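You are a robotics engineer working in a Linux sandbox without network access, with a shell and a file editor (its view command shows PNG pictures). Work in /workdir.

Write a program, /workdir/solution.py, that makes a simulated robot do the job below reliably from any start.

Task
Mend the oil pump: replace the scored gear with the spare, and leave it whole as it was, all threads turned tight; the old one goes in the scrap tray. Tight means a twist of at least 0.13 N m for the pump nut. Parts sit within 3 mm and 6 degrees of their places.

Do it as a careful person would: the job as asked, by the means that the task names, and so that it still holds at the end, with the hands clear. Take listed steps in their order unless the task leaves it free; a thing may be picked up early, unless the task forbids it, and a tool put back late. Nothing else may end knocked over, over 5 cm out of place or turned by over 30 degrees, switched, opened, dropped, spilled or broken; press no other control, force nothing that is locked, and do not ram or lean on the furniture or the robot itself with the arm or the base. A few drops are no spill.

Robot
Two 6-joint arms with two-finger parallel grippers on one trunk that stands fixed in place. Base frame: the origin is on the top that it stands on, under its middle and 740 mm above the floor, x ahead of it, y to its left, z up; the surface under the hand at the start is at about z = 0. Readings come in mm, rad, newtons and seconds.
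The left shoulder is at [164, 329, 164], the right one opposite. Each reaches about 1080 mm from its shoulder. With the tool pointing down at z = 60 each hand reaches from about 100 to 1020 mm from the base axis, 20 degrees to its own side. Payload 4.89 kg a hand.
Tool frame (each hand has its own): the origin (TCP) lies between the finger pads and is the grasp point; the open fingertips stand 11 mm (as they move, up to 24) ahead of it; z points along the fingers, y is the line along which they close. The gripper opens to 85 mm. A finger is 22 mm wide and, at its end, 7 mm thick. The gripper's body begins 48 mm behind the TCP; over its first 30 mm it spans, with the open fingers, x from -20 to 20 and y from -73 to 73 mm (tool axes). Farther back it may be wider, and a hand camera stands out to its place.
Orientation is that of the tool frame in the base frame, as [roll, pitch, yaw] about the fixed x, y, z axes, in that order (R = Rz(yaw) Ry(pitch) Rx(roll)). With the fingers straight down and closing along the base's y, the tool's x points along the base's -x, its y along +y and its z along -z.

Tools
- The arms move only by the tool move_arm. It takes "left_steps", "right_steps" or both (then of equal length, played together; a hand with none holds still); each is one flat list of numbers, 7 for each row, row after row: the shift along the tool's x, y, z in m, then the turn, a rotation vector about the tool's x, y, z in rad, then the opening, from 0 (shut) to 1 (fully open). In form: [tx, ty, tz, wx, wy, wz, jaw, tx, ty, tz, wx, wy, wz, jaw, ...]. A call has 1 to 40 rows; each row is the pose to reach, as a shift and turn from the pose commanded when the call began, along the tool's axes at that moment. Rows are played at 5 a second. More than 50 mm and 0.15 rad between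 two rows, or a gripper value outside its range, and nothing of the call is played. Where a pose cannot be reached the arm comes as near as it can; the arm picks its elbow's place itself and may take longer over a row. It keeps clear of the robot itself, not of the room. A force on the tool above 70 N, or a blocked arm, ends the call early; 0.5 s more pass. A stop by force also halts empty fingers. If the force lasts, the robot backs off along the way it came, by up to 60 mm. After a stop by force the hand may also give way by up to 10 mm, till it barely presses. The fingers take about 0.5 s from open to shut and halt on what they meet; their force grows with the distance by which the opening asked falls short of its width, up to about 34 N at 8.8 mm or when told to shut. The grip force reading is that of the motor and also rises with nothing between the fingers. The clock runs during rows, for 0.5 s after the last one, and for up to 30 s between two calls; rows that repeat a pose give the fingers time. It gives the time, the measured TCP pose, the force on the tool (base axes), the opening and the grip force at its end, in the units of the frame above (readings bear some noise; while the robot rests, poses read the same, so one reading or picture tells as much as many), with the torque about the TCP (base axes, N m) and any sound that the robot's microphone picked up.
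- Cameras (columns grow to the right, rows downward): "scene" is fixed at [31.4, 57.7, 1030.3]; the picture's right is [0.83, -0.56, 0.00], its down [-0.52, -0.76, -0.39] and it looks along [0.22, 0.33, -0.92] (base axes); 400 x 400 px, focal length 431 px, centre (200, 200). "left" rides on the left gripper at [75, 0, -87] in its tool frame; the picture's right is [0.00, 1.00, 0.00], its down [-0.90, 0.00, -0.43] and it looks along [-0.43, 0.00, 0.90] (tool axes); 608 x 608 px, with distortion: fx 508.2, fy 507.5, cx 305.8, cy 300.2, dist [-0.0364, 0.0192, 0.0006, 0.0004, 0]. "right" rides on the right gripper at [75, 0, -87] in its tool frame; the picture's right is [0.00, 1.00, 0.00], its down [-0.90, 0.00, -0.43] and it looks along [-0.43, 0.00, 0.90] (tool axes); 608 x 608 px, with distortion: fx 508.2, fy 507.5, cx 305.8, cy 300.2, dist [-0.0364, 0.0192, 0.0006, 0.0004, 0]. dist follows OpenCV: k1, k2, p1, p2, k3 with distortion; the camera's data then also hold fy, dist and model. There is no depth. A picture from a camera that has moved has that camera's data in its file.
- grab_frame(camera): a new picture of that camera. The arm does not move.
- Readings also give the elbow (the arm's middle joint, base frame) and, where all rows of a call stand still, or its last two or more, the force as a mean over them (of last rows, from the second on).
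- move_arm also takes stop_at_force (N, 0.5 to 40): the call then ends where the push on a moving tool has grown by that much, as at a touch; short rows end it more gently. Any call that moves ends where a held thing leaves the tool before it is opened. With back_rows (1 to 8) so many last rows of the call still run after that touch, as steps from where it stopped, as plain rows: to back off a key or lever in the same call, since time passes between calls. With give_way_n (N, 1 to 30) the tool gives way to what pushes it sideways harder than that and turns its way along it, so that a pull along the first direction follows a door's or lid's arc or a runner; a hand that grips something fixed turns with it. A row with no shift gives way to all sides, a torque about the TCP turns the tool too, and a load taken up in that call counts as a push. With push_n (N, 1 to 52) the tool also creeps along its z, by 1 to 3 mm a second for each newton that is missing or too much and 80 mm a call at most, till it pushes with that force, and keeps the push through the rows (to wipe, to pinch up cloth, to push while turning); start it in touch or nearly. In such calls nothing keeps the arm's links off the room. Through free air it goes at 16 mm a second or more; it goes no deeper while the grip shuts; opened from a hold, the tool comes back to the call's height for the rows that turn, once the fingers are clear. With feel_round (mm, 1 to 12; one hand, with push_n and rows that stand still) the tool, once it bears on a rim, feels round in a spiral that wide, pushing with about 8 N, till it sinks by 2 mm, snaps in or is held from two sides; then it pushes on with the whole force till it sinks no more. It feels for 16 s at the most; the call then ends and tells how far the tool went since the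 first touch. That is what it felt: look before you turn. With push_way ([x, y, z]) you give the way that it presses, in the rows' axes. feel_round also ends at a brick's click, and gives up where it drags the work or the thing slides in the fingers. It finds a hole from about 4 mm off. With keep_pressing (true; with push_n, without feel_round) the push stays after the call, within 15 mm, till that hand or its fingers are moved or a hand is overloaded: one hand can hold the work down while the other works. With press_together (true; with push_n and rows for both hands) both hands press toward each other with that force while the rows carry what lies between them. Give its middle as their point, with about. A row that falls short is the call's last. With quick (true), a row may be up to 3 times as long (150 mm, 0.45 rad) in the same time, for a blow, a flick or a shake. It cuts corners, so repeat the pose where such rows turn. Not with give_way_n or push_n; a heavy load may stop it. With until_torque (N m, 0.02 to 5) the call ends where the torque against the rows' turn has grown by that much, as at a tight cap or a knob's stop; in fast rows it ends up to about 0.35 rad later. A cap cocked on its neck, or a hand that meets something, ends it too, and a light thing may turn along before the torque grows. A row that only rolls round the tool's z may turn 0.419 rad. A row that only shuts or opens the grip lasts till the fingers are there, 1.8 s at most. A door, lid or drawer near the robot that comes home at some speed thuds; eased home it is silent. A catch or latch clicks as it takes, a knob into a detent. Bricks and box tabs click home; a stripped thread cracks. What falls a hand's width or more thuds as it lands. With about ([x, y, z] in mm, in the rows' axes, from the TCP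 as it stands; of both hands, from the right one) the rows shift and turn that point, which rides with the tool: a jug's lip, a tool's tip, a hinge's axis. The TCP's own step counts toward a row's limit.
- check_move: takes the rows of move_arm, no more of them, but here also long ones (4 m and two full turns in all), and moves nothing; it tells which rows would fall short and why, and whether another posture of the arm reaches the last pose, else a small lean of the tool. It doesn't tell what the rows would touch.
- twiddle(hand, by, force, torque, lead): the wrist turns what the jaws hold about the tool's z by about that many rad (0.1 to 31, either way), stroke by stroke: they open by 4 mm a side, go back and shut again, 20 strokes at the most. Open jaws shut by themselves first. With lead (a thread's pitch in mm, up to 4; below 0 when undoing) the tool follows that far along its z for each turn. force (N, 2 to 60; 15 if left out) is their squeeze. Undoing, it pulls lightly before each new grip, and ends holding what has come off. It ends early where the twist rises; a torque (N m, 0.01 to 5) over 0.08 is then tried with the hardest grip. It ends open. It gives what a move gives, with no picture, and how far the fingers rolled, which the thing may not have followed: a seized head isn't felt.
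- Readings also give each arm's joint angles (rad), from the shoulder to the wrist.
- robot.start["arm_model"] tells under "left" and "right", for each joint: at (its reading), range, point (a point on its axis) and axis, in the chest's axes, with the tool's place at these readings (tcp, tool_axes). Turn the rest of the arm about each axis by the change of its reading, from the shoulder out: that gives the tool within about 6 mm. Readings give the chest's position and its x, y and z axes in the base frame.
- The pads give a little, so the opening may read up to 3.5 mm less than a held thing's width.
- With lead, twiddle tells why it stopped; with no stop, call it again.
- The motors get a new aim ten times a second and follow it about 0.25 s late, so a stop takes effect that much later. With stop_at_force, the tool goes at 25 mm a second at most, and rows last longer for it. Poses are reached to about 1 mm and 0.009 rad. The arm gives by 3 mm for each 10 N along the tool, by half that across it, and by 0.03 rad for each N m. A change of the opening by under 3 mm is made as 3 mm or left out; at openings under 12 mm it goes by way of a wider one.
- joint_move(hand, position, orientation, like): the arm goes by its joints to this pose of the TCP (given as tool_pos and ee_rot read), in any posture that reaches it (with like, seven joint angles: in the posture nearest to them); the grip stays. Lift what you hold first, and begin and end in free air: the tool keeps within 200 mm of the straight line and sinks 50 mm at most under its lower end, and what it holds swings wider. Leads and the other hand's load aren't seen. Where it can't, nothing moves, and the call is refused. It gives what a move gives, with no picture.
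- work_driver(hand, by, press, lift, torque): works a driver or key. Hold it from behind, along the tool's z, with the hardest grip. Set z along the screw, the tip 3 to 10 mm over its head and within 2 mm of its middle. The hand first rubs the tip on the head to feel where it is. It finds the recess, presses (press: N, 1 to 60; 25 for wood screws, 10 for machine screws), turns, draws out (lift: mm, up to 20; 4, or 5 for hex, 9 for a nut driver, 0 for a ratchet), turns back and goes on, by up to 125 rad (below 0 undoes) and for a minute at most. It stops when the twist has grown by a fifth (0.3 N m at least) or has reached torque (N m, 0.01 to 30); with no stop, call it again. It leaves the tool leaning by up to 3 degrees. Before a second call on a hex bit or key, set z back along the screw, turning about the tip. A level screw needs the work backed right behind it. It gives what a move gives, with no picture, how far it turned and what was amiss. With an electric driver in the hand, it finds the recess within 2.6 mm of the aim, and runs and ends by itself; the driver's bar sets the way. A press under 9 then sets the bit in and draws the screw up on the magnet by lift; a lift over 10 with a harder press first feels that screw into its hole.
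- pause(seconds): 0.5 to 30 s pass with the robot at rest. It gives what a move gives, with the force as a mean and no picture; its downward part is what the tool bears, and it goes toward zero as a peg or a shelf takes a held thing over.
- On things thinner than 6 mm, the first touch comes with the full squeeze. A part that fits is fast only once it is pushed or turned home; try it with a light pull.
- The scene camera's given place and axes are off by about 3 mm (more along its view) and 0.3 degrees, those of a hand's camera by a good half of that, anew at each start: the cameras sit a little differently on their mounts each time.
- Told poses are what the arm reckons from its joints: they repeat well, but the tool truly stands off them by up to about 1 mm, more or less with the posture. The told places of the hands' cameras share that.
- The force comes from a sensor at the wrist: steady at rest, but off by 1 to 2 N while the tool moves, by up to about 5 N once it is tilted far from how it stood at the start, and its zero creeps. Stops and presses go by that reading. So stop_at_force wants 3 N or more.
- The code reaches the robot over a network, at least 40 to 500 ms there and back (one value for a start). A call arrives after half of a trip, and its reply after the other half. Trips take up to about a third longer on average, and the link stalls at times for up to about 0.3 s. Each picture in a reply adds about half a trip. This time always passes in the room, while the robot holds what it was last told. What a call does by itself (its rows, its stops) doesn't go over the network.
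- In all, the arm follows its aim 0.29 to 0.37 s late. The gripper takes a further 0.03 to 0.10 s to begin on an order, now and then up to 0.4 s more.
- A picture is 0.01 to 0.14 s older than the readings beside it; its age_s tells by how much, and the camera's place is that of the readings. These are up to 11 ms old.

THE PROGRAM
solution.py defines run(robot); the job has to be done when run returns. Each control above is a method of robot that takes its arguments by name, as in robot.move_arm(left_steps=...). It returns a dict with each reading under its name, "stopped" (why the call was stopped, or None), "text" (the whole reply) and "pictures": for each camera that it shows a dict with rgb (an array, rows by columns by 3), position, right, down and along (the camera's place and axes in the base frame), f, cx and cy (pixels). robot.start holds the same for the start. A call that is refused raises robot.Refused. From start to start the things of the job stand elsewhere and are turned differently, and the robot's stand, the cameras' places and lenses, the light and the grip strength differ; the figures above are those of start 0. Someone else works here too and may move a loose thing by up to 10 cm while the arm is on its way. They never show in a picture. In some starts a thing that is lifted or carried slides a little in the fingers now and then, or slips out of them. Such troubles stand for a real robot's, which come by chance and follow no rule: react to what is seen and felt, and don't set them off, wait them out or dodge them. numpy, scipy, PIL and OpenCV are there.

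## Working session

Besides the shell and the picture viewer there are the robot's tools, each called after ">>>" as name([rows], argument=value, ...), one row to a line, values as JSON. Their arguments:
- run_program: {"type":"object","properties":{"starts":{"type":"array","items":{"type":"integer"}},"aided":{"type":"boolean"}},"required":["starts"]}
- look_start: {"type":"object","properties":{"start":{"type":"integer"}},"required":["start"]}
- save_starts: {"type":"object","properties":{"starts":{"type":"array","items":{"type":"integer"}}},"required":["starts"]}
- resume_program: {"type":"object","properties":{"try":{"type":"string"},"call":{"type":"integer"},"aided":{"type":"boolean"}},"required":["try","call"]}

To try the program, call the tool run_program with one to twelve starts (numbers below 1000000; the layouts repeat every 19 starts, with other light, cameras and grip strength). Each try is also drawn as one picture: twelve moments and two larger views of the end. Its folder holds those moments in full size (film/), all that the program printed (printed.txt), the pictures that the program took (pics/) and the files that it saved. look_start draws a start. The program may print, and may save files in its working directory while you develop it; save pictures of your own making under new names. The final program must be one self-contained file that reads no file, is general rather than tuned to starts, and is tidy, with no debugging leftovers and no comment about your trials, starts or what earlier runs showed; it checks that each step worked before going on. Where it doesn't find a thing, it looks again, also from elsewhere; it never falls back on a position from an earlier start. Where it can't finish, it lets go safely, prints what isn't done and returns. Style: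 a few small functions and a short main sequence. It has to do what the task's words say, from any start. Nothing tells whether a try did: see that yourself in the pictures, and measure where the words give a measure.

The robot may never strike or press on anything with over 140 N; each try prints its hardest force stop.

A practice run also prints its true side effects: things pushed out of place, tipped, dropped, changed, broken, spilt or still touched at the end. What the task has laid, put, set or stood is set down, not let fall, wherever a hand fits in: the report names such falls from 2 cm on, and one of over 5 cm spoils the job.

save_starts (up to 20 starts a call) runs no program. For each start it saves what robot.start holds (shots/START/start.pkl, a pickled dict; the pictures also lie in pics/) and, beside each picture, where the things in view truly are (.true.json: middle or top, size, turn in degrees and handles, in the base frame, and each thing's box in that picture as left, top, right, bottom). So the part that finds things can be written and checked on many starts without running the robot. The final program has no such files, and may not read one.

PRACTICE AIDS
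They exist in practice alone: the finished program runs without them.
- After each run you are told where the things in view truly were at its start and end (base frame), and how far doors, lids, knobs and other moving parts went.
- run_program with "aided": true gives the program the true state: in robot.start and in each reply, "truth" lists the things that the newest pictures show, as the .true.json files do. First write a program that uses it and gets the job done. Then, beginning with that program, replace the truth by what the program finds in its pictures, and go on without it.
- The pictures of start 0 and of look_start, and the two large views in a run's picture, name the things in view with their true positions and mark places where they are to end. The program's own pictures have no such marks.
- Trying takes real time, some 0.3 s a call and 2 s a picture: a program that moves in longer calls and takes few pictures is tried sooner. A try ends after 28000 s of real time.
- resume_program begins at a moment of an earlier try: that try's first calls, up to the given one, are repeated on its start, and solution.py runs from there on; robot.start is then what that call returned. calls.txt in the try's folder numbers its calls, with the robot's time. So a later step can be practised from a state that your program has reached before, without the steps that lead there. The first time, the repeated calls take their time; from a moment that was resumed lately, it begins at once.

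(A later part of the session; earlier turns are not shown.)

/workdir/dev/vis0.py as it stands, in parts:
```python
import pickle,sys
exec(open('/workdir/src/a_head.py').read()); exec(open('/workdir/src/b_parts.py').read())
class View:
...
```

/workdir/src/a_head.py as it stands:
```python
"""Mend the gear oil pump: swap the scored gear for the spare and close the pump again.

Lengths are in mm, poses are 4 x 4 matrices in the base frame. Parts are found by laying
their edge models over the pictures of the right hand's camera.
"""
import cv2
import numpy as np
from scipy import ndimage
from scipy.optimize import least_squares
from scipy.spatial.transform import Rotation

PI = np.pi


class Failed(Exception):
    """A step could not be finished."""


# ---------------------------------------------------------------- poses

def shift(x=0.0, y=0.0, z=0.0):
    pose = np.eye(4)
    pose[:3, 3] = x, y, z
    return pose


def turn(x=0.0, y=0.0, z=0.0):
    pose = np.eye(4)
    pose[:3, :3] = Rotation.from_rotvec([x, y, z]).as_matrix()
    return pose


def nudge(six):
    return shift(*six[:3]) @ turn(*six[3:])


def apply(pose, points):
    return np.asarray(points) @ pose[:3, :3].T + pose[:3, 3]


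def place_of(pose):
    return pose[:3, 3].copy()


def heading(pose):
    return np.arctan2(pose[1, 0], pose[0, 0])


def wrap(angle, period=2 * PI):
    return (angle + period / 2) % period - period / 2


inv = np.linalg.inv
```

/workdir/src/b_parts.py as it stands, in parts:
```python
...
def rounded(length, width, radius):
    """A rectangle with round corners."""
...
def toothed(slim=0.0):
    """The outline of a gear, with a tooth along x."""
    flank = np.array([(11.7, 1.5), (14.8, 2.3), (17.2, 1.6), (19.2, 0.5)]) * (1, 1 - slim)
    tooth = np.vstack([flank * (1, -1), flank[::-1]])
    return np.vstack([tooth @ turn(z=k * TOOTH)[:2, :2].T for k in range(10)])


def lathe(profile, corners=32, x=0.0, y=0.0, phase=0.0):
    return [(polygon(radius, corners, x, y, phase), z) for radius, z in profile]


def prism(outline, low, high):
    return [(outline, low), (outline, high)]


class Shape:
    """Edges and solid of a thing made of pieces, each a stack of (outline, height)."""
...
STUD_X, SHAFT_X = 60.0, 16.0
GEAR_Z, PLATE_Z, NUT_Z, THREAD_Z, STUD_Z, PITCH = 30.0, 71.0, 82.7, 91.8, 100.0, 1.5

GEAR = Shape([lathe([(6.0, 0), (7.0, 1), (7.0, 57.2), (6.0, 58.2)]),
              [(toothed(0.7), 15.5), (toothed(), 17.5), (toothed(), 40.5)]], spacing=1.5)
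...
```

```bash
cd /workdir && python3 - <<'E'
s=open('src/b_parts.py').read()
i=s.index('GEAR = Shape(')
s=s[:i]+'''GEAR = Shape([lathe([(5.7, 0), (6.9, 1.2), (6.9, 57.2), (5.7, 58.4)]),
              [(toothed(0.7), 15.5), (toothed(), 17.5), (toothed(), 40.5)]], spacing=1.5)
NUT = Shape([lathe([(10.4, 0), (10.4, 2)]), lathe([(9.8, 2), (9.8, 14.2), (8.9, 15)], 6, phase=0.5)],
            [lathe([(5.7, 0), (5.7, 15)])], spacing=1.2)
PLATE = Shape([[(rounded(150, 56, 24), 0), (rounded(150, 56, 24), 10.8), (rounded(148, 54, 23), 12)]]
              + [lathe([(12, 12), (12, 20.2), (10.5, 21.7)], x=x) for x in (-SHAFT_X, SHAFT_X)],
              [lathe([(5.6, 0), (5.6, 12)], x=x) for x in (-STUD_X, STUD_X)])
BODY = Shape([prism(rounded(200.4, 100.4, 0), 0, 6), prism(rounded(150, 56, 24), 6, PLATE_Z)]
             + [lathe([(6.2, 6), (6.2, 11.5)], 6, x, y) for x in (-90, 90) for y in (-40, 40)]
             + [lathe([(5, PLATE_Z), (5, STUD_Z - 1.3), (3.8, STUD_Z)], x=x) for x in (-STUD_X, STUD_X)],
             [lathe([(20.5, 45), (20.5, PLATE_Z)], x=x) for x in (-SHAFT_X, SHAFT_X)], spacing=3.0)
TRAY = Shape([prism(rounded(109, 109, 0), 0, 26)], [prism(rounded(103, 103, 0), 4, 26)], spacing=4.0)
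'''
s=s.replace('(11.7, 1.5)','(12.1, 1.6)').replace('91.8, 100.0','91.8, 100.4')
open('src/b_parts.py','w').write(s)
E
python3 dev/t2.py; python3 - <<'E'
import pickle
d=pickle.load(open('/workdir/runs/014_start13/held.pkl','rb')); print({k:(v if k!='rgb' else 0) for k,v in d['pic'].items()}, d['pos'])
E
grep -n "grab" runs/014_start13/calls.txt | head -3; tail -12 runs/010_start1/printed.txt | cut -c1-400
```

```text
2 [ 0.57 -3.16 -0.93 -0.84 -0.07 -0.04 -0.72  0.38 -0.35] 0.247
   gear [-0.17  0.41  0.  ] 0.3
3 [-0.45  1.07  1.83 -0.66  0.19  0.24 -0.15  1.02  0.02] 0.236
   gear [0.42 0.19 0.  ] -0.8
6 [-1.8  -1.02  1.24 -1.25  0.15 -0.07 -0.36  0.55 -0.05] 0.286
   gear [0.36 0.28 0.  ] -0.1
9 [-0.24 -0.38 -1.02 -0.33  0.44 -0.11 -1.06  0.4   0.12] 0.278
   gear [0.26 1.04 0.  ] 0.3
10 [ 1.69 -0.73 -2.48 -0.77 -0.06  0.27 -1.38  0.53 -0.35] 0.263
   gear [-0.63  0.94  0.  ] -0.5
12 [-1.26 -0.14  0.28 -0.9   0.42  0.01  0.33 -0.23  0.29] 0.236
   gear [-0.67 -0.27  0.  ] 0.2
13 [-0.49 -0.84  3.23 -0.98 -0.02  0.09 -0.74 -0.49 -0.04] 0.245
   gear [-0.95  1.    0.  ] -0.2
[[ 1.0000e-02  8.0000e-02  1.0000e+00  1.6139e+02]
 [ 3.2000e-01  9.5000e-01 -8.0000e-02  4.4500e+01]
 [-9.5000e-01  3.2000e-01 -2.0000e-02  1.9920e+01]
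 [ 0.0000e+00  0.0000e+00  0.0000e+00  1.0000e+00]]
15 [ 2.08  1.47 -3.17  0.03  1.03  0.05 -0.76  0.26  0.14] 0.242
   gear [-0.26  0.44  0.  ] -0.1
17 [ 0.31 -2.15  2.36 -0.99 -0.73  0.17  0.98  0.39 -0.04] 0.284
   gear [ 0.22 -1.15  0.  ] -0.6
18 [-0.03 -0.42  1.05  0.41  0.11  0.09 -0.57  0.97  0.17] 0.293
('body', 'bolt', np.float64(6.0)) 392 dr 0.12 dz 2.41 res 0.65 w 0.75
('body', 'bolt', np.float64(11.5)) 1327 dr -0.02 dz -0.06 res 0.67 w 0.86
('body', 'out', np.float64(0.0)) 37 dr -0.42 dz 0.04 res 0.11 w 0.67
('body', 'out', np.float64(6.0)) 6384 dr 0.10 dz -0.27 res 0.21 w 0.65
('body', 'out', np.float64(71.0)) 412 dr 0.05 dz -0.43 res 0.26 w 0.43
('body', 'stud', np.float64(99.1)) 789 dr 0.49 dz -0.24 res 0.59 w 0.72
('body', 'stud', np.float64(100.4)) 765 dr 0.02 dz 0.41 res 0.19 w 0.72
('gear', 'end', np.float64(17.5)) 32 dr -0.30 dz -0.18 res 0.26 w 0.49
('gear', 'end', np.float64(40.5)) 87 dr 0.27 dz -0.12 res 0.26 w 0.74
('gear', 'low', np.float64(15.5)) 42 dr 0.21 dz 0.27 res 0.25 w 0.67
('gear', 'low', np.float64(40.5)) 222 dr 0.06 dz -0.03 res 0.36 w 0.80
('gear', 'mid', np.float64(15.5)) 48 dr 0.37 dz 0.27 res 0.29 w 0.66
('gear', 'mid', np.float64(17.5)) 56 dr -0.26 dz 0.08 res 0.27 w 0.50
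('gear', 'mid', np.float64(40.5)) 286 dr 0.10 dz -0.18 res 0.36 w 0.78
('gear', 'root', np.float64(15.5)) 67 dr 0.28 dz 0.54 res 0.23 w 0.64
('gear', 'root', np.float64(40.5)) 228 dr 0.17 dz 0.34 res 0.27 w 0.82
('gear', 'shaft', np.float64(0.0)) 30 dr -0.25 dz -0.01 res 0.13 w 0.55
('gear', 'shaft', np.float64(1.2)) 44 dr -0.14 dz -0.10 res 0.16 w 0.63
('gear', 'shaft', np.float64(57.2)) 290 dr -0.08 dz -0.01 res 0.34 w 0.76
('gear', 'shaft', np.float64(58.4)) 229 dr 0.10 dz 0.61 res 0.18 w 0.83
('gear', 'tip', np.float64(15.5)) 39 dr -0.04 dz 0.40 res 0.42 w 0.59
('gear', 'tip', np.float64(17.5)) 73 dr -0.25 dz -0.06 res 0.17 w 0.52
('gear', 'tip', np.float64(40.5)) 269 dr 0.17 dz -0.22 res 0.35 w 0.78
('nut', 'flange', np.float64(0.0)) 1586 dr -0.01 dz 0.13 res 0.16 w 0.70
('nut', 'flange', np.float64(2.0)) 3042 dr 0.03 dz -0.26 res 0.24 w 0.70
('nut', 'hex', np.float64(2.0)) 1405 dr -0.15 dz 0.07 res 0.31 w 0.65
('nut', 'hex', np.float64(14.2)) 4740 dr 0.04 dz -0.05 res 0.25 w 0.71
('nut', 'hex', np.float64(15.0)) 4423 dr -0.08 dz 0.10 res 0.21 w 0.77
('nut', 'in', np.float64(0.0)) 39 dr -0.00 dz 15.71 res 0.15 w 0.89
('nut', 'in', np.float64(15.0)) 2249 dr 0.07 dz 0.11 res 0.17 w 0.87
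('plate', 'boss', np.float64(12.0)) 892 dr 0.64 dz 1.84 res 0.34 w 0.64
('plate', 'boss', np.float64(20.2)) 3620 dr -0.08 dz -0.17 res 0.52 w 0.67
('plate', 'boss', np.float64(21.7)) 3192 dr -0.04 dz 0.04 res 0.50 w 0.72
('plate', 'out', np.float64(0.0)) 636 dr 0.09 dz -0.36 res 0.26 w 0.41
('plate', 'out', np.float64(10.8)) 8418 dr -0.02 dz -0.17 res 0.19 w 0.78
('plate', 'out', np.float64(12.0)) 8322 dr 0.03 dz 0.06 res 0.19 w 0.76
('tray', 'in', np.float64(4.0)) 645 dr 0.02 dz -0.79 res 0.23 w 0.65
('tray', 'in', np.float64(26.0)) 958 dr -0.10 dz -0.39 res 0.13 w 0.77
('tray', 'out', np.float64(26.0)) 1029 dr -0.11 dz 0.38 res 0.18 w 0.73
{'position': array([153.2, 112.6, 208.2]), 'right': array([-0.0029,  1.    , -0.0045]), 'down': array([0.905 , 0.0045, 0.4254]), 'along': array([ 0.4254, -0.0027, -0.905 ]), 'f': 508.2, 'cx': 305.8, 'cy': 300.2, 'fy': 507.5, 'dist': array([-0.0364,  0.0192,  0.0006,  0.0004,  0.    ]), 'model': 'radial', 'age_s': 0.035, 'rgb': 0} [228.1 111.7 120.4]
4:4 13.2 s grab_frame
6:6 15.8 s grab_frame
8:8 18.9 s grab_frame
      T pump nut [285.0, 173.0, 8.0] [21.0, 21.0, 15.0] 150.0 0 [0.0, 15.0]
grip -> (285.2 173.2 28.2) yaw -0.002 (0.002 0.000) w 16.8 gf 22.9 F (0.1 -0.7 -0.2) T (0.09 0.03 -0.01) t 643.4 
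      T pump nut [350.0, -5.0, 119.0] [21.0, 21.0, 15.0] -31.0 0 [112.0, 127.0]
go (350.0 -5.0 110.0) -> (349.9 -5.1 120.0) yaw 3.144 (-0.002 0.000) w 16.8 gf 22.6 F (0.0 -0.5 0.2) T (0.04 -0.02 0.00) t 652.6 STOP stopped in row 9 : the force on the tool changed by as much as was asked; the commanded po
      T pump nut [350.0, -5.0, 99.0] [21.0, 21.0, 15.0] -30.0 0 [92.0, 107.0]
tw -> (350.0 -5.2 113.9) yaw -1.919 (-0.002 -0.012) w 26.4 gf 0.1 F (-0.3 0.2 0.0) T (-0.03 -0.03 -0.01) t 717.2  fingers rolled: 20.769 strokes: 7
      T pump nut [350.0, -5.0, 94.0] [21.0, 21.0, 15.0] -140.0 0 [87.0, 102.0]
tw -> (350.1 -5.0 109.9) yaw -1.917 (0.011 -0.002) w 26.4 gf 0.0 F (-0.2 0.0 -0.2) T (0.01 -0.04 -0.01) t 778.4  fingers rolled: 15.708 strokes: 6
      T pump nut [350.0, -5.0, 90.0] [21.0, 21.0, 15.0] 40.0 0 [83.0, 98.0]
tw -> (349.4 -4.9 109.2) yaw -0.170 (0.002 0.009) w 26.4 gf 0.2 F (-0.2 -0.4 0.1) T (0.04 -0.03 -0.01) t 801.4 STOP the twist at the wrist rose to the torque asked for fingers rolled: 1.379 strokes: 3
      T pump nut [350.0, -5.0, 90.0] [21.0, 21.0, 15.0] -39.0 0 [83.0, 98.0]
the twist at the wrist rose to the torque asked for
```

View /workdir/pics/m.png

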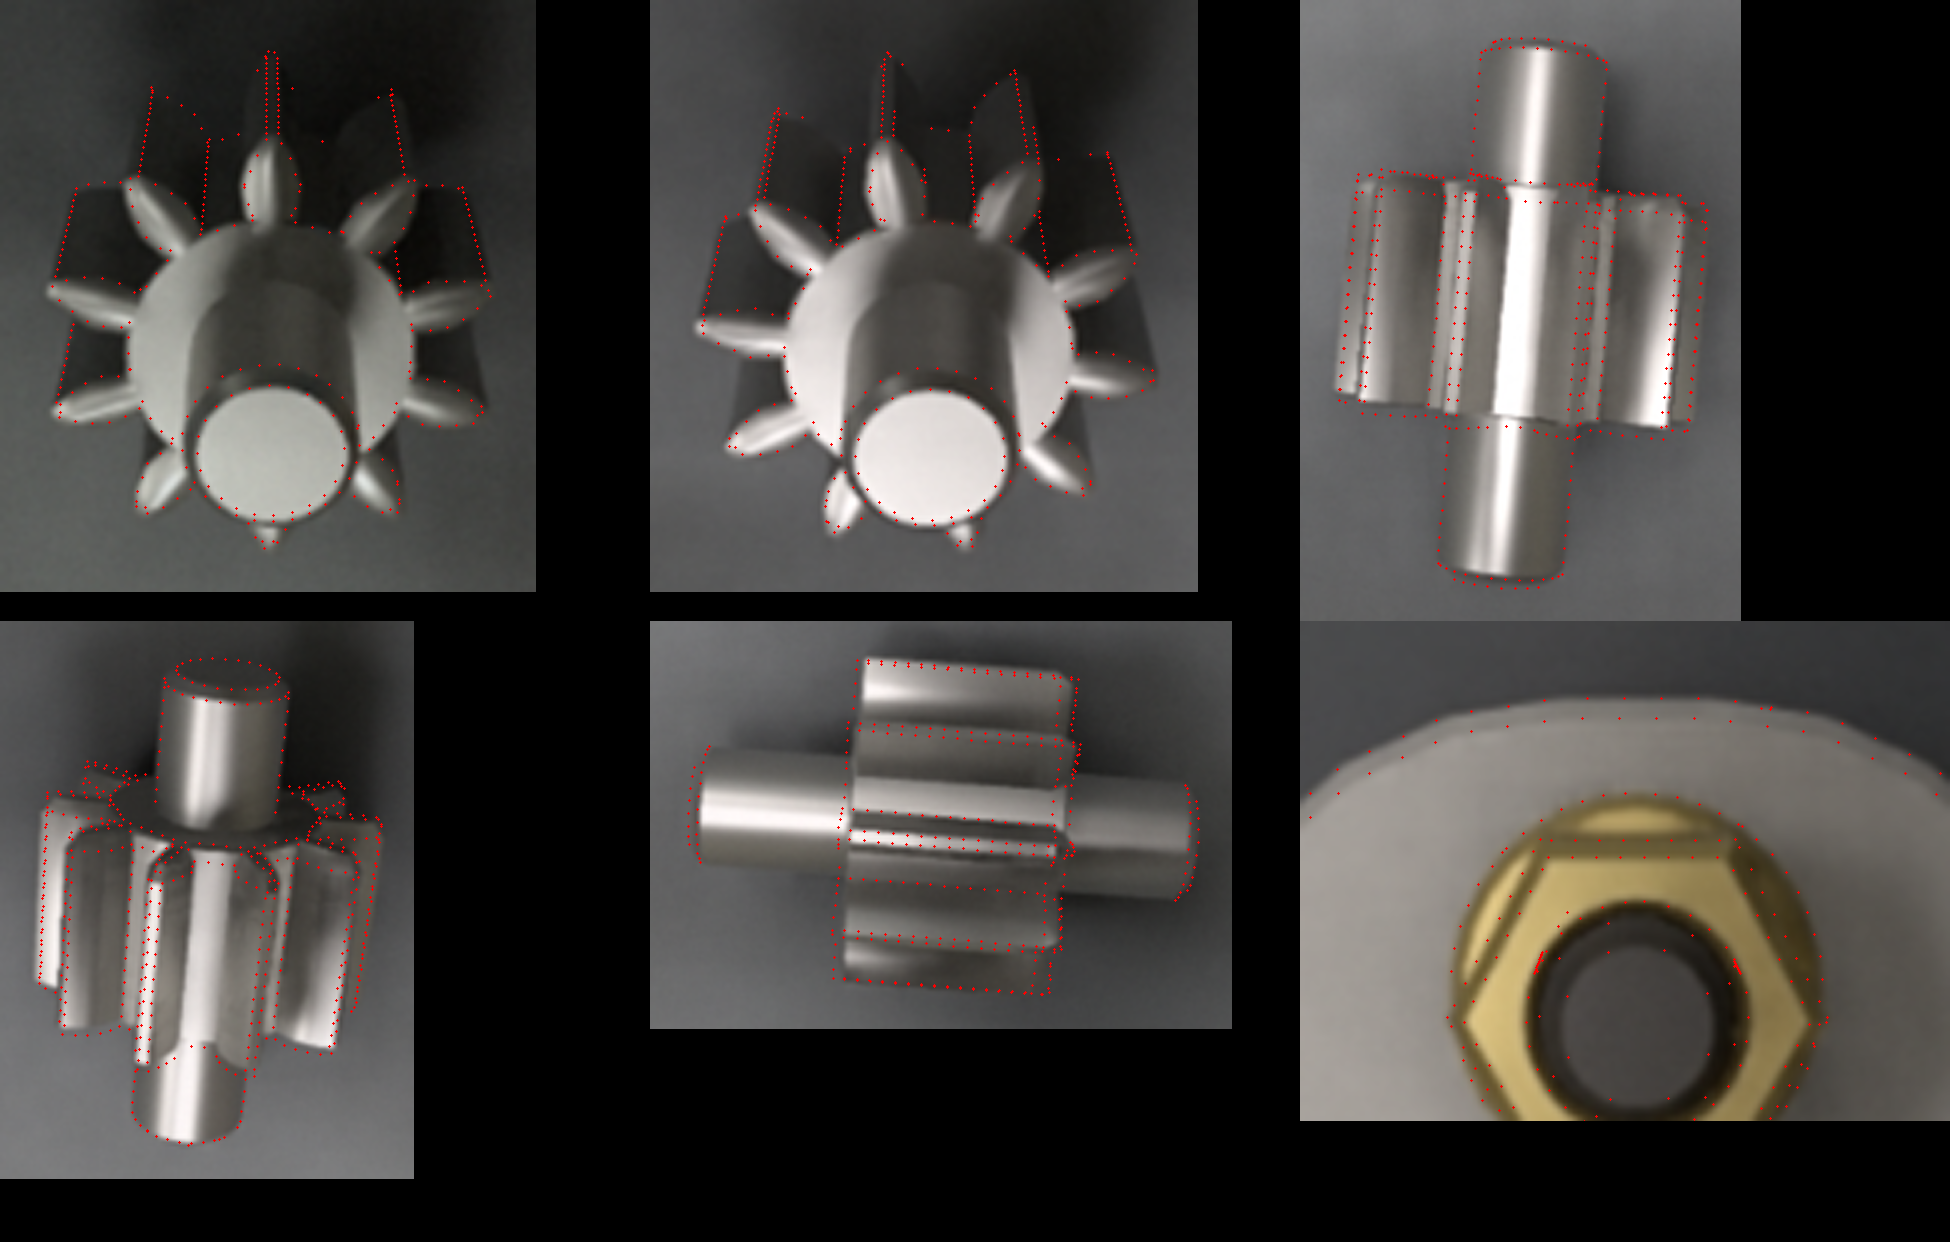

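```bash
cd /workdir && cat > src/b_parts.py <<'E'


# ---------------------------------------------------------------- the parts' shapes

def polygon(radius, corners, x, y, phase):
    angles = (np.arange(corners) + phase) * 2 * PI / corners
    return np.c_[x + radius * np.cos(angles), y + radius * np.sin(angles)]


def rounded(length, width, radius):
    """A rectangle with round corners."""
    outline = []
    for k, (sx, sy) in enumerate([(1, 1), (-1, 1), (-1, -1), (1, -1)]):
        for angle in (k + np.linspace(0, 1, 7 if radius else 1)) * PI / 2:
            outline.append((sx * (length / 2 - radius) + radius * np.cos(angle),
                            sy * (width / 2 - radius) + radius * np.sin(angle)))
    return np.array(outline)


def toothed(slim=0.0):
    """The outline of a gear, with a tooth along x."""
    flank = np.array([(12.1, 1.6), (14.8, 2.3), (17.2, 1.6), (19.2, 0.5)]) * (1, 1 - slim)
    tooth = np.vstack([flank * (1, -1), flank[::-1]])
    return np.vstack([tooth @ turn(z=k * TOOTH)[:2, :2].T for k in range(10)])


def lathe(profile, corners=32, x=0.0, y=0.0, phase=0.0):
    return [(polygon(radius, corners, x, y, phase), z) for radius, z in profile]


def prism(outline, low, high):
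    return [(outline, low), (outline, high)]


def outward(outline):
    sides = np.roll(outline, -1, 0) - outline
    return sides[:, ::-1] * (1, -1) / np.linalg.norm(sides, axis=1)[:, None]


def rim_edges(piece, spacing):
    """Rows of point, tangent and twice the outward direction, round each outline of a piece."""
    for outline, z in piece:
        lengths = np.linalg.norm(np.roll(outline, -1, 0) - outline, axis=1)
        ends, normals = np.cumsum(lengths), outward(outline)
        for s in np.arange(spacing / 2, ends[-1], spacing):
            k = np.searchsorted(ends, s)
            along = normals[k, ::-1] * (-1, 1)
            yield [*(outline[k] + along * (s - ends[k] + lengths[k])), z, *along, 0, *normals[k], *normals[k]]


def side_edges(piece, spacing):
    """Rows of point, tangent and both faces' outward directions, up each corner of a piece."""
    for (below, z0), (above, z1) in zip(piece, piece[1:]):
        normals = outward(below)
        for k in range(len(below)):
            line = np.r_[above[k] - below[k], z1 - z0]
            for s in np.arange(spacing / 2, z1 - z0 - 0.5, spacing) / (z1 - z0):
                yield [*(np.r_[below[k], z0] + s * line), *line / np.linalg.norm(line),
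                       *normals[k - 1], *normals[k]]


class Shape:
    """Edges and solid of a thing made of pieces and holes, each a stack of (outline, height)."""
    GRAIN = 0.8

    def __init__(self, pieces, holes=(), spacing=2.0):
        corners = np.vstack([np.c_[o, np.full(len(o), z)] for piece in pieces for o, z in piece])
        self.height, self.radius = corners[:, 2].max(), np.hypot(*corners[:, :2].T).max()
        self.low = corners.min(0) - 3
        self.size = np.ceil((corners.max(0) + 3 - self.low) / self.GRAIN).astype(int)
        self.solid = np.zeros(self.size[::-1], np.uint8)
        edges = []
        for piece, filled in [(piece, 1) for piece in pieces] + [(hole, 0) for hole in holes]:
            self.fill(piece, filled)
            rows = np.array([*rim_edges(piece, spacing), *side_edges(piece, spacing)])
            edges.append(np.c_[rows[:, :6], rows[:, 6:] * (2 * filled - 1)])
        self.points, self.tangents, self.left, self.right = np.split(np.vstack(edges), [3, 6, 8], axis=1)
        bend = (self.left * self.right).sum(1)
        self.smooth = (bend > 0.6) & (np.abs(self.tangents[:, 2]) > 0.1)
        self.clear = self.points + np.c_[0.45 * (self.left + self.right), np.zeros(len(bend))]
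        self.cloud = np.vstack([np.argwhere(self.solid[::3, ::3, ::3])[:, ::-1] * 3 * self.GRAIN + self.low,
                                self.points])

    def fill(self, piece, filled):
        heights = self.low[2] + np.arange(self.size[2]) * self.GRAIN
        for (below, z0), (above, z1) in zip(piece, piece[1:]):
            for k in np.flatnonzero((heights >= z0) & (heights < z1)):
                outline = below + (above - below) * (heights[k] - z0) / (z1 - z0)
                cells = np.round((outline - self.low[:2]) / self.GRAIN * 16).astype(np.int32)
                cv2.fillPoly(self.solid[k], [cells], filled, shift=4)

    def hides(self, points, eye):
        """Whether the solid stands between these points and the eye, all in its own frame."""
        rays = eye - points
        rays /= np.linalg.norm(rays, axis=1)[:, None]
        steps = np.r_[np.arange(1.5, 24, 1.0), np.arange(24, 2 * self.radius + self.height, 2.5)]
        cells = (points[:, None] + rays[:, None] * steps[:, None] - self.low) / self.GRAIN
        cells = (cells + 0.5).astype(int).clip(0, self.size - 1)
        return self.solid[cells[..., 2], cells[..., 1], cells[..., 0]].any(1)

    def shown_from(self, eye, every=1):
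        """The numbers of the edge points that show from the eye; smooth corners show only in profile."""
        rays = (eye - self.points)[:, :2]
        profile = (rays * self.left).sum(1) * (rays * self.right).sum(1) <= 0
        shown = np.flatnonzero(profile | ~self.smooth)[::every]
        return shown[~self.hides(self.clear[shown], eye)]


TOOTH, FLAT, PITCH = 2 * PI / 10, 2 * PI / 6, 1.5
STUD_X, SHAFT_X = 60.0, 16.0
GEAR_Z, PLATE_Z, NUT_Z, THREAD_Z, STUD_Z = 29.8, 71.0, 82.7, 91.8, 100.5

GEAR = Shape([lathe([(5.7, 0), (6.9, 1.2), (6.9, 57.2), (5.7, 58.7)]),
              [(toothed(0.7), 15.5), (toothed(), 17.5), (toothed(), 40.4)]], spacing=1.5)
NUT = Shape([lathe([(10.4, 0), (10.4, 1.9)]), lathe([(9.8, 1.9), (9.8, 14.2), (8.9, 15)], 6, phase=0.5)],
            [lathe([(5.7, 0), (5.7, 15.1)])], spacing=1.2)
PLATE = Shape([[(rounded(150, 56, 24), 0), (rounded(150, 56, 24), 10.7), (rounded(148, 54, 23), 12)]]
              + [lathe([(12, 12), (12, 20.1), (10.5, 21.7)], x=x) for x in (-SHAFT_X, SHAFT_X)],
              [lathe([(5.6, 0), (5.6, 12)], x=x) for x in (-STUD_X, STUD_X)])
BODY = Shape([prism(rounded(200.4, 100.4, 0), 0, 5.8), prism(rounded(150, 56, 24), 5.8, PLATE_Z)]
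             + [lathe([(6.2, 5.8), (6.2, 11.5)], 6, x, y) for x in (-90, 90) for y in (-40, 40)]
             + [lathe([(5, PLATE_Z), (5, STUD_Z - 1.3), (3.8, STUD_Z)], x=x) for x in (-STUD_X, STUD_X)],
             [lathe([(20.5, 45), (20.5, PLATE_Z)], x=x) for x in (-SHAFT_X, SHAFT_X)], spacing=3.0)
TRAY = Shape([prism(rounded(109, 109, 0), 0, 26)], [prism(rounded(103, 103, 0), 3.6, 26)], spacing=4.0)
E
cat > src/c_vision.py <<'E'


# ---------------------------------------------------------------- pictures

BRASS, RUST, RED, GREY = (46, 12, 0.35, 1), (20, 12, 0.4, 1), (2, 12, 0.4, 1), (0, 180, 0, 0.3)


def fingertip(width):
    """How far the fingers stand ahead of the TCP at this opening."""
    return np.interp(width, [17, 25, 40, 60, 85], [24, 23.6, 22.4, 18.5, 10.7])


def finger_blocks(width):
    """Corners of convex blocks, in the tool frame, that enclose the fingers and their links."""
    half, tip = width / 2, fingertip(width)
    pad = [(11.5, y, z) for y in (half - 0.8, half + 8) for z in (tip + 0.7, tip - 40)]
    link = [(9, half + 14, tip - 17), (9, half, tip - 17), (15, half - 1, tip - 38), (15, half + 22, tip - 36),
            (15, half + 45, -48), (20, max(half - 30, 0), -62), (20, 75, -62)]
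    return [np.vstack([np.multiply(block, (x, y, 1)) for x in (-1, 1)]) for block in (pad, link) for y in (-1, 1)]


class View:
    """A picture of the hand's camera, freed of distortion and colour cast, with its place."""

    def __init__(self, picture, tool, width, mount, white=None):
        self.lens = np.array([[picture["f"], 0, picture["cx"]], [0, picture["fy"], picture["cy"]], [0, 0, 1]])
        axes = np.c_[picture["right"], picture["down"], picture["along"]]
        self.pose = shift(*picture["position"]) @ turn(*Rotation.from_matrix(axes).as_rotvec()) @ mount
        rgb = cv2.undistort(picture["rgb"], self.lens, np.array(picture["dist"]))
        self.tool, self.size = tool, np.array(rgb.shape[1::-1])
        self.open = np.pad(np.ones(self.size[::-1] - 10, np.uint8), 5)
        for block in finger_blocks(width):
            outline = cv2.convexHull(self.project(apply(tool, block)).round().astype(np.int32))
            cv2.fillConvexPoly(self.open, outline, 0)
        self.white = np.median(rgb[self.open > 0], axis=0) if white is None else white
        self.image = cv2.GaussianBlur((rgb * (100 / self.white)).astype(np.float32), (0, 0), 0.7)
        self.grains = {}

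    def project(self, points, pose=None):
        rays = apply(inv(self.pose if pose is None else pose), points) @ self.lens.T
        return rays[..., :2] / np.maximum(rays[..., 2:], 1)

    def ground(self, pixel, z):
        """The point at this height that a pixel shows."""
        ray = self.pose[:3, :3] @ inv(self.lens) @ np.r_[pixel, 1]
        return place_of(self.pose) + ray * (z - self.pose[2, 3]) / ray[2]

    def sees(self, pixels):
        cells = pixels.round().astype(int).clip(0, self.size - 1)
        return self.open[cells[..., 1], cells[..., 0]] > 0

    def tinted(self, tint):
        """Where the picture has a tint: hue, its tolerance, least and greatest saturation."""
        hue, saturation, _ = cv2.split(cv2.cvtColor(cv2.blur(self.image, (3, 3)), cv2.COLOR_RGB2HSV))
        return (np.abs(wrap(hue - tint[0], 360)) <= tint[1]) & (saturation >= tint[2]) & (saturation <= tint[3])

    def grain(self, scale, tint):
        """Edges near a tint as complex numbers of twice their normal's angle, near 1 in size where clear."""
        if (scale, tint) not in self.grains:
            image, near = (cv2.resize(layer.astype(np.float32), None, fx=scale, fy=scale,
                                      interpolation=cv2.INTER_AREA) for layer in (self.image, self.tinted(tint)))
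            slope = cv2.Sobel(image, -1, 1, 0) + 1j * cv2.Sobel(image, -1, 0, 1)
            square = ndimage.gaussian_filter((slope ** 2).sum(2), 0.8)
            power = ndimage.gaussian_filter((np.abs(slope) ** 2).sum(2), 0.8)
            gate = cv2.dilate(near, np.ones((7, 7))) * cv2.resize(self.open, near.shape[::-1])
            self.grains[scale, tint] = (square * gate / (power + 4 * np.median(power) + 60)).astype(np.complex64)
        return self.grains[scale, tint]

    def edges(self, shape, pose, others=(), every=1):
        """A shape's edge points that face the camera: their places, pixels, normals and lengths there."""
        eye = place_of(self.pose)
        shown = shape.shown_from(apply(inv(pose), eye), every)
        for other, place in others:
            if place is not pose and np.linalg.norm((place - pose)[:2, 3]) < shape.radius + other.radius + 60:
                shown = shown[~other.hides(apply(inv(place) @ pose, shape.clear[shown]), apply(inv(place), eye))]
        points = apply(pose, shape.points[shown])
        pixels = self.project(points)
        along = self.project(apply(pose, shape.points[shown] + 0.1 * shape.tangents[shown])) - pixels
        lengths = np.linalg.norm(along, axis=1) + 1e-9
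        return points, pixels, along[:, ::-1] * (1, -1) / lengths[:, None], lengths

    def match(self, shape, pose, others, reach):
        """For each edge point that shows, the picture's edge nearby: points, pixels, normals, weights."""
        points, pixels, normals, _ = self.edges(shape, pose, others)
        seen = self.sees(pixels)
        points, pixels, normals = points[seen], pixels[seen], normals[seen]
        if not seen.any():
            return points, pixels, normals, np.zeros(0)
        steps, profile = np.arange(-reach - 1, reach + 1.01, 0.5), 0
        for aside in (-1, 0, 1):
            line = (pixels + aside * normals[:, ::-1] * (1, -1))[:, None] + steps[:, None] * normals[:, None]
            profile = profile + cv2.remap(self.image, line.astype(np.float32), None, cv2.INTER_CUBIC) / 3
        slope = np.linalg.norm(profile[:, 2:] - profile[:, :-2], axis=2)
        peak = (slope[:, 1:-1] >= slope[:, :-2]) & (slope[:, 1:-1] > slope[:, 2:])
        best = (peak * np.sqrt(slope[:, 1:-1]) * np.exp(-(steps[2:-2] / reach) ** 2)).argmax(1)
        before, top, after = (slope[np.arange(len(points)), best + k] for k in range(3))
        offset = steps[best + 2] + 0.25 * (before - after) / np.minimum(before - 2 * top + after, -1e-6)
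        weights = (top >= np.maximum(before, after)) * (top > 3) * top / (top + 8)
        return points, pixels + offset.clip(-reach, reach)[:, None] * normals, normals, weights

    def agreement(self, shape, pose, tint, others=()):
        """How well a shape's edges follow those of the picture: 0 by chance, 1 at best."""
        _, pixels, normals, lengths = self.edges(shape, pose, others)
        seen = self.sees(pixels)
        cells = pixels[seen].round().astype(int)
        accord = (self.grain(1, tint)[cells[:, 1], cells[:, 0]] * (normals[seen] @ (1, -1j)) ** 2).real
        return accord @ lengths[seen] / max(lengths[seen].sum(), 0.4 * lengths.sum(), 1e-6)


def fit(views, things, give, others=(), axes=np.eye(4), loose_mount=False, reaches=(6, 4, 2.5, 2)):
    """The motion that lays things, as (shape, pose), on the pictures, and that of the camera on its mount.

    give tells how far they may be off along and about the axes, in mm and rad.
    """
    frame = axes.copy()
    frame[:3, 3] = middle_of(*things[0])
    give = np.r_[give, [2, 2, 2, 0.005, 0.005, 0.005] if loose_mount else np.zeros(6)]
    free = np.eye(12)[give > 0] * give

    def motions(x):
        return frame @ nudge((x @ free)[:6]) @ inv(frame), nudge((x @ free)[6:])

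    def misses(x, found):
        motion, mount = motions(x)
        return np.concatenate([0.3 * x] + [
            ((view.project(apply(motion, points), view.pose @ mount) - pixels) * normals).sum(1) * weights
            for view, points, pixels, normals, weights in found])

    total = np.eye(4), np.eye(4)
    for reach in reaches:
        moved = [(shape, total[0] @ pose) for shape, pose in things]
        found = [(view, *view.match(*thing, [*moved, *others], reach)) for view in views for thing in moved]
        motion, mount = motions(least_squares(misses, np.zeros(len(free)), args=[found], loss="cauchy",
                                              f_scale=reach / 4, max_nfev=25).x)
        for view in views:
            view.pose = view.pose @ mount
        total = motion @ total[0], total[1] @ mount
    return total


def middle_of(shape, pose):
    return apply(pose, (0, 0, shape.height / 2))


def probe(view, shape, pose, windows, scale):
    """Slide a shape across a window of the picture; gives the best score and the pose there."""
    points, pixels, normals, lengths = view.edges(shape, pose, every=1 + len(shape.points) // 700)
    reach = windows.shape[-1] // 2
    cells = ((pixels + 0.5) * scale - 0.5).round().astype(int) + reach + 1
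    cells = cells.clip(0, np.array(windows.shape[1::-1]) - 1)
    weights = (lengths * (normals @ (1, -1j)) ** 2 / lengths.sum()).astype(np.complex64)
    scores = np.tensordot(weights, windows[cells[:, 1], cells[:, 0]], 1).real
    step = (np.array(np.unravel_index(scores.argmax(), scores.shape))[::-1] - reach) / scale
    centre = lengths @ points / lengths.sum()
    return scores.max(), shift(*(view.ground(view.project(centre) + step, centre[2]) - centre)) @ pose


def search(view, shape, tint, rests, allowed, count=4):
    """The likeliest poses of a shape in a picture, among rests shifted to where allowed(pose) holds."""
    z = middle_of(shape, rests[0])[2]
    distance = np.linalg.norm(view.ground(view.size / 2, z) - place_of(view.pose))
    scale = min(1, round(24 * distance / view.lens[0, 0] / shape.radius, 2))
    grain = view.grain(scale, tint)
    wide, narrow = (sliding_window_view(np.pad(grain, 2 * reach + 1), (2 * reach + 1,) * 2) for reach in (18, 5))
    busy = cv2.dilate(cv2.blur(np.abs(grain), (30, 30)), np.ones((36, 36))) > 0.12
    found = []
    for row in range(14, grain.shape[0], 32):
        for column in range(14, grain.shape[1], 32):
            tile = shift(*view.ground(np.array([column, row]) / scale, z)[:2])
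            if busy[row, column] and allowed(tile @ rests[0], 24 * distance / view.lens[0, 0] / scale):
                found += [probe(view, shape, tile @ rest, wide, scale) for rest in rests]
    distinct = []
    for _, pose in sorted(found, key=lambda hit: -hit[0]):
        middle = middle_of(shape, pose)
        if len(distinct) < 2 * count and allowed(pose, 0) and all(
                np.linalg.norm(middle - other) > 0.6 * shape.radius for other in distinct):
            distinct.append(middle)
    found = [max((probe(view, shape, shift(*middle[:2]) @ rest, narrow, scale) for rest in rests),
                 key=lambda hit: hit[0]) for middle in distinct]
    return sorted(found, key=lambda hit: -hit[0])[:count]
E
sed -i 's/^from scipy import ndimage/from numpy.lib.stride_tricks import sliding_window_view\nfrom scipy import ndimage/' src/a_head.py
cat > dev/vis.py <<'E'
import pickle,sys,time,glob
for f_ in ('a_head','b_parts','c_vision'): exec(open(f'/workdir/src/{f_}.py').read())
def load(f,mount=np.eye(4),white=None):
    d=pickle.load(open(f,'rb')); p=d['pic']
    cam=np.eye(4); cam[:3,:3]=np.c_[p['right'],p['down'],p['along']]; cam[:3,3]=p['position']
    T=np.eye(4); T[:3,:3]=np.c_[[0,1,0],[-.9026,0,-.4306],[-.4306,0,.9026]]; T[:3,3]=75,0,-87
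    v=View(p,cam@inv(T),d.get('width',85),mount,white); v.d=d; return v
def overlay(view,things,box=None,sc=3,others=()):
    im=np.clip(view.image*1.2,0,255).astype(np.uint8); im[view.open==0,2]=160
    pts=np.vstack([view.edges(sh,po,[*things,*others])[1] for sh,po in things]) if things else np.zeros((0,2))
    if box is None: lo=np.maximum(pts.min(0)-12,0).astype(int); hi=np.minimum(pts.max(0)+12,607).astype(int)
    else: lo,hi=np.array(box[:2]),np.array(box[2:])
    im=cv2.resize(im[lo[1]:hi[1],lo[0]:hi[0]],None,fx=sc,fy=sc,interpolation=cv2.INTER_CUBIC)
    for u in (pts-lo+0.5)*sc-0.5: cv2.circle(im,(int(round(u[0])),int(round(u[1]))),1,(255,0,0),-1)
    return im
def sheet(ims,f='/tmp/m.png',cols=2):
    w=max(i.shape[1] for i in ims);h=max(i.shape[0] for i in ims); W=np.zeros((h*((len(ims)+cols-1)//cols),w*cols,3),np.uint8)
    for k,i in enumerate(ims): W[k//cols*h:k//cols*h+i.shape[0],k%cols*w:k%cols*w+i.shape[1]]=i
    cv2.imwrite(f,W[...,::-1])
def tp(v,name):
    t=[t for t in v.d['truth'] if t['name']==name and 'centre' in t]
    return shift(*t[0]['centre'][:2])@turn(z=np.radians(t[0]['yaw'])) if t else None
def P(p): return '(%.1f %.1f %.1f|%.1f %.1f)'%(*p[:3,3],np.degrees(heading(p)),np.degrees(np.arccos(np.clip(p[2,2],-1,1))))
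E
cat > dev/t3.py <<'E'
exec(open('/workdir/dev/vis.py').read())
ims=[]
for f,w in (('013_start2/c1',85),('014_start13/held',13.9),('007_start1/p_110',55.9),('008_start1/g0',None),('008_start1/empty',None),('010_start1/n1',16.8)):
    v=load(f'/workdir/runs/{f}.pkl'); print(f,v.d.get('width'))
    ims.append(overlay(v,[],(0,250,607,607),1))
sheet(ims,cols=3)
anyw=lambda p,s:True
for s in (2,3,6,9,10,12,13,15,17,18):
  white=None
  for k in range(3):
    v=load(f'/workdir/runs/013_start{s}/sv{k}.pkl',white=white); white=v.white
    out=f'{s} sv{k}'
    for nm,sh,tint,per,z in (('pump end plate',PLATE,GREY,PI,71),('spare',GEAR,GREY,TOOTH,0),('scrap tray',TRAY,RED,PI/2,0)):
        t=time.time(); r=search(v,sh,tint,[shift(z=z)@turn(z=a) for a in np.arange(0,per-.01,per/round(per/.09))],anyw); T=tp(v,nm)
        out+=f' | {nm[:5]} {time.time()-t:.1f}s '+' '.join('%.2f%s'%(sc,'*' if T is not None and np.linalg.norm((p-T)[:2,3])<12 else ' ') for sc,p in r)
    print(out)
E
python3 dev/t3.py
```

```text
013_start2/c1 85.1
014_start13/held 13.5
007_start1/p_110 55.9
008_start1/g0 28.3
008_start1/empty 28.3
010_start1/n1 16.8
2 sv0 | pump  2.4s 0.59* 0.31  0.30  0.28  | spare 2.8s 0.29* 0.22  0.22  0.21  | scrap 1.1s 0.83* 0.30  0.25  0.20 
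2 sv1 | pump  1.9s 0.54* 0.30  0.28  0.26  | spare 1.7s 0.43* 0.26  0.26  0.26  | scrap 0.8s 0.84* 0.34  0.25  0.22 
2 sv2 | pump  1.9s 0.74* 0.32  0.27  0.25  | spare 2.3s 0.26* 0.23  0.20  0.20  | scrap 0.7s 0.41* 0.27  0.14  0.14 
3 sv0 | pump  2.3s 0.60* 0.37  0.30  0.29  | spare 2.2s 0.41* 0.28  0.28  0.24  | scrap 0.9s 0.56  0.19  0.19  0.18 
3 sv1 | pump  1.8s 0.54* 0.29  0.28  0.25  | spare 2.2s 0.49* 0.30  0.29  0.28  | scrap 0.9s 0.81* 0.27  0.23  0.20 
3 sv2 | pump  1.8s 0.72* 0.37  0.26  0.26  | spare 2.3s 0.23  0.23  0.23  0.22  | scrap 0.6s 0.08  0.08  0.07  0.07 
6 sv0 | pump  1.6s 0.62* 0.36  0.29  0.28  | spare 2.4s 0.41* 0.27  0.26  0.26  | scrap 0.8s 0.55  0.19  0.18  0.17 
6 sv1 | pump  1.9s 0.55* 0.36  0.29  0.28  | spare 2.5s 0.49* 0.33  0.31  0.31  | scrap 0.9s 0.83* 0.25  0.20  0.18 
6 sv2 | pump  2.0s 0.74* 0.31  0.27  0.27  | spare 2.5s 0.58* 0.25  0.23  0.23  | scrap 0.2s 0.06  0.06  0.06 
9 sv0 | pump  2.5s 0.77* 0.54  0.38  0.27  | spare 2.7s 0.34* 0.29  0.25  0.25  | scrap 0.9s 0.81* 0.22  0.21  0.19 
9 sv1 | pump  2.2s 0.69* 0.33  0.24  0.23  | spare 2.8s 0.29  0.25  0.25* 0.25  | scrap 1.0s 0.78* 0.22  0.20  0.19 
9 sv2 | pump  2.2s 0.72* 0.48  0.28  0.28  | spare 2.7s 0.37* 0.29  0.27  0.26  | scrap 0.9s 0.78* 0.22  0.21  0.19 
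10 sv0 | pump  2.1s 0.73* 0.53  0.34  0.33  | spare 2.4s 0.55* 0.28  0.26  0.26  | scrap 0.6s 0.19  0.15  0.13  0.12 
10 sv1 | pump  2.5s 0.72* 0.35  0.34  0.30  | spare 2.7s 0.47* 0.29  0.26  0.26  | scrap 0.7s 0.63* 0.25  0.18  0.14 
10 sv2 | pump  1.8s 0.51* 0.34  0.31  0.31  | spare 2.2s 0.40* 0.31  0.28  0.25  | scrap 0.4s 0.19  0.14  0.08  0.08 
12 sv0 | pump  2.6s 0.77* 0.35  0.31  0.31  | spare 2.9s 0.43* 0.28  0.28  0.27  | scrap 1.1s 0.72* 0.19  0.18  0.18 
12 sv1 | pump  2.2s 0.53* 0.29  0.27  0.24  | spare 2.5s 0.42* 0.28  0.27  0.26  | scrap 1.0s 0.83* 0.23  0.23  0.23 
12 sv2 | pump  2.0s 0.75* 0.53  0.34  0.29  | spare 3.1s 0.45* 0.24  0.23  0.23  | scrap 0.4s 0.21  0.10  0.10  0.08 
13 sv0 | pump  2.0s 0.62* 0.36  0.33  0.28  | spare 2.7s 0.50* 0.26  0.26  0.26  | scrap 0.8s 0.56  0.19  0.19  0.17 
13 sv1 | pump  1.9s 0.55* 0.34  0.29  0.25  | spare 2.5s 0.42* 0.34  0.32  0.30  | scrap 1.0s 0.82* 0.24  0.19  0.18 
13 sv2 | pump  1.9s 0.74* 0.33  0.33  0.27  | spare 2.3s 0.39* 0.25  0.23  0.22  | scrap 0.1s 0.06  0.05 
15 sv0 | pump  2.5s 0.77* 0.54  0.36  0.26  | spare 2.3s 0.39* 0.25  0.24  0.24  | scrap 0.6s 0.56  0.22  0.19  0.14 
15 sv1 | pump  1.8s 0.68* 0.45  0.34  0.21  | spare 2.6s 0.60* 0.27  0.24  0.24  | scrap 0.8s 0.75* 0.20  0.18  0.18 
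15 sv2 | pump  1.8s 0.74* 0.53  0.29  0.27  | spare 2.1s 0.40* 0.25  0.25  0.24  | scrap 0.1s 0.07 
17 sv0 | pump  2.0s 0.62* 0.32  0.31  0.30  | spare 2.1s 0.41* 0.21  0.21  0.20  | scrap 0.8s 0.81* 0.22  0.21  0.20 
17 sv1 | pump  2.2s 0.55* 0.35  0.28  0.27  | spare 1.9s 0.26  0.26  0.26  0.25  | scrap 0.7s 0.82* 0.23  0.20  0.20 
17 sv2 | pump  1.8s 0.74* 0.33  0.27  0.26  | spare 1.8s 0.45* 0.23  0.23  0.21  | scrap 0.3s 0.26  0.22  0.09  0.08 
18 sv0 | pump  1.9s 0.61* 0.45  0.31  0.28  | spare 2.2s 0.30* 0.27  0.24  0.24  | scrap 0.7s 0.82* 0.24  0.23  0.20 
18 sv1 | pump  1.9s 0.53* 0.34  0.28  0.27  | spare 2.2s 0.30  0.29* 0.29  0.28  | scrap 0.8s 0.80* 0.25  0.21  0.20 
18 sv2 | pump  1.8s 0.72* 0.36  0.32  0.27  | spare 1.9s 0.31  0.26  0.26  0.23  | scrap 0.5s 0.49* 0.19  0.19  0.15 
```

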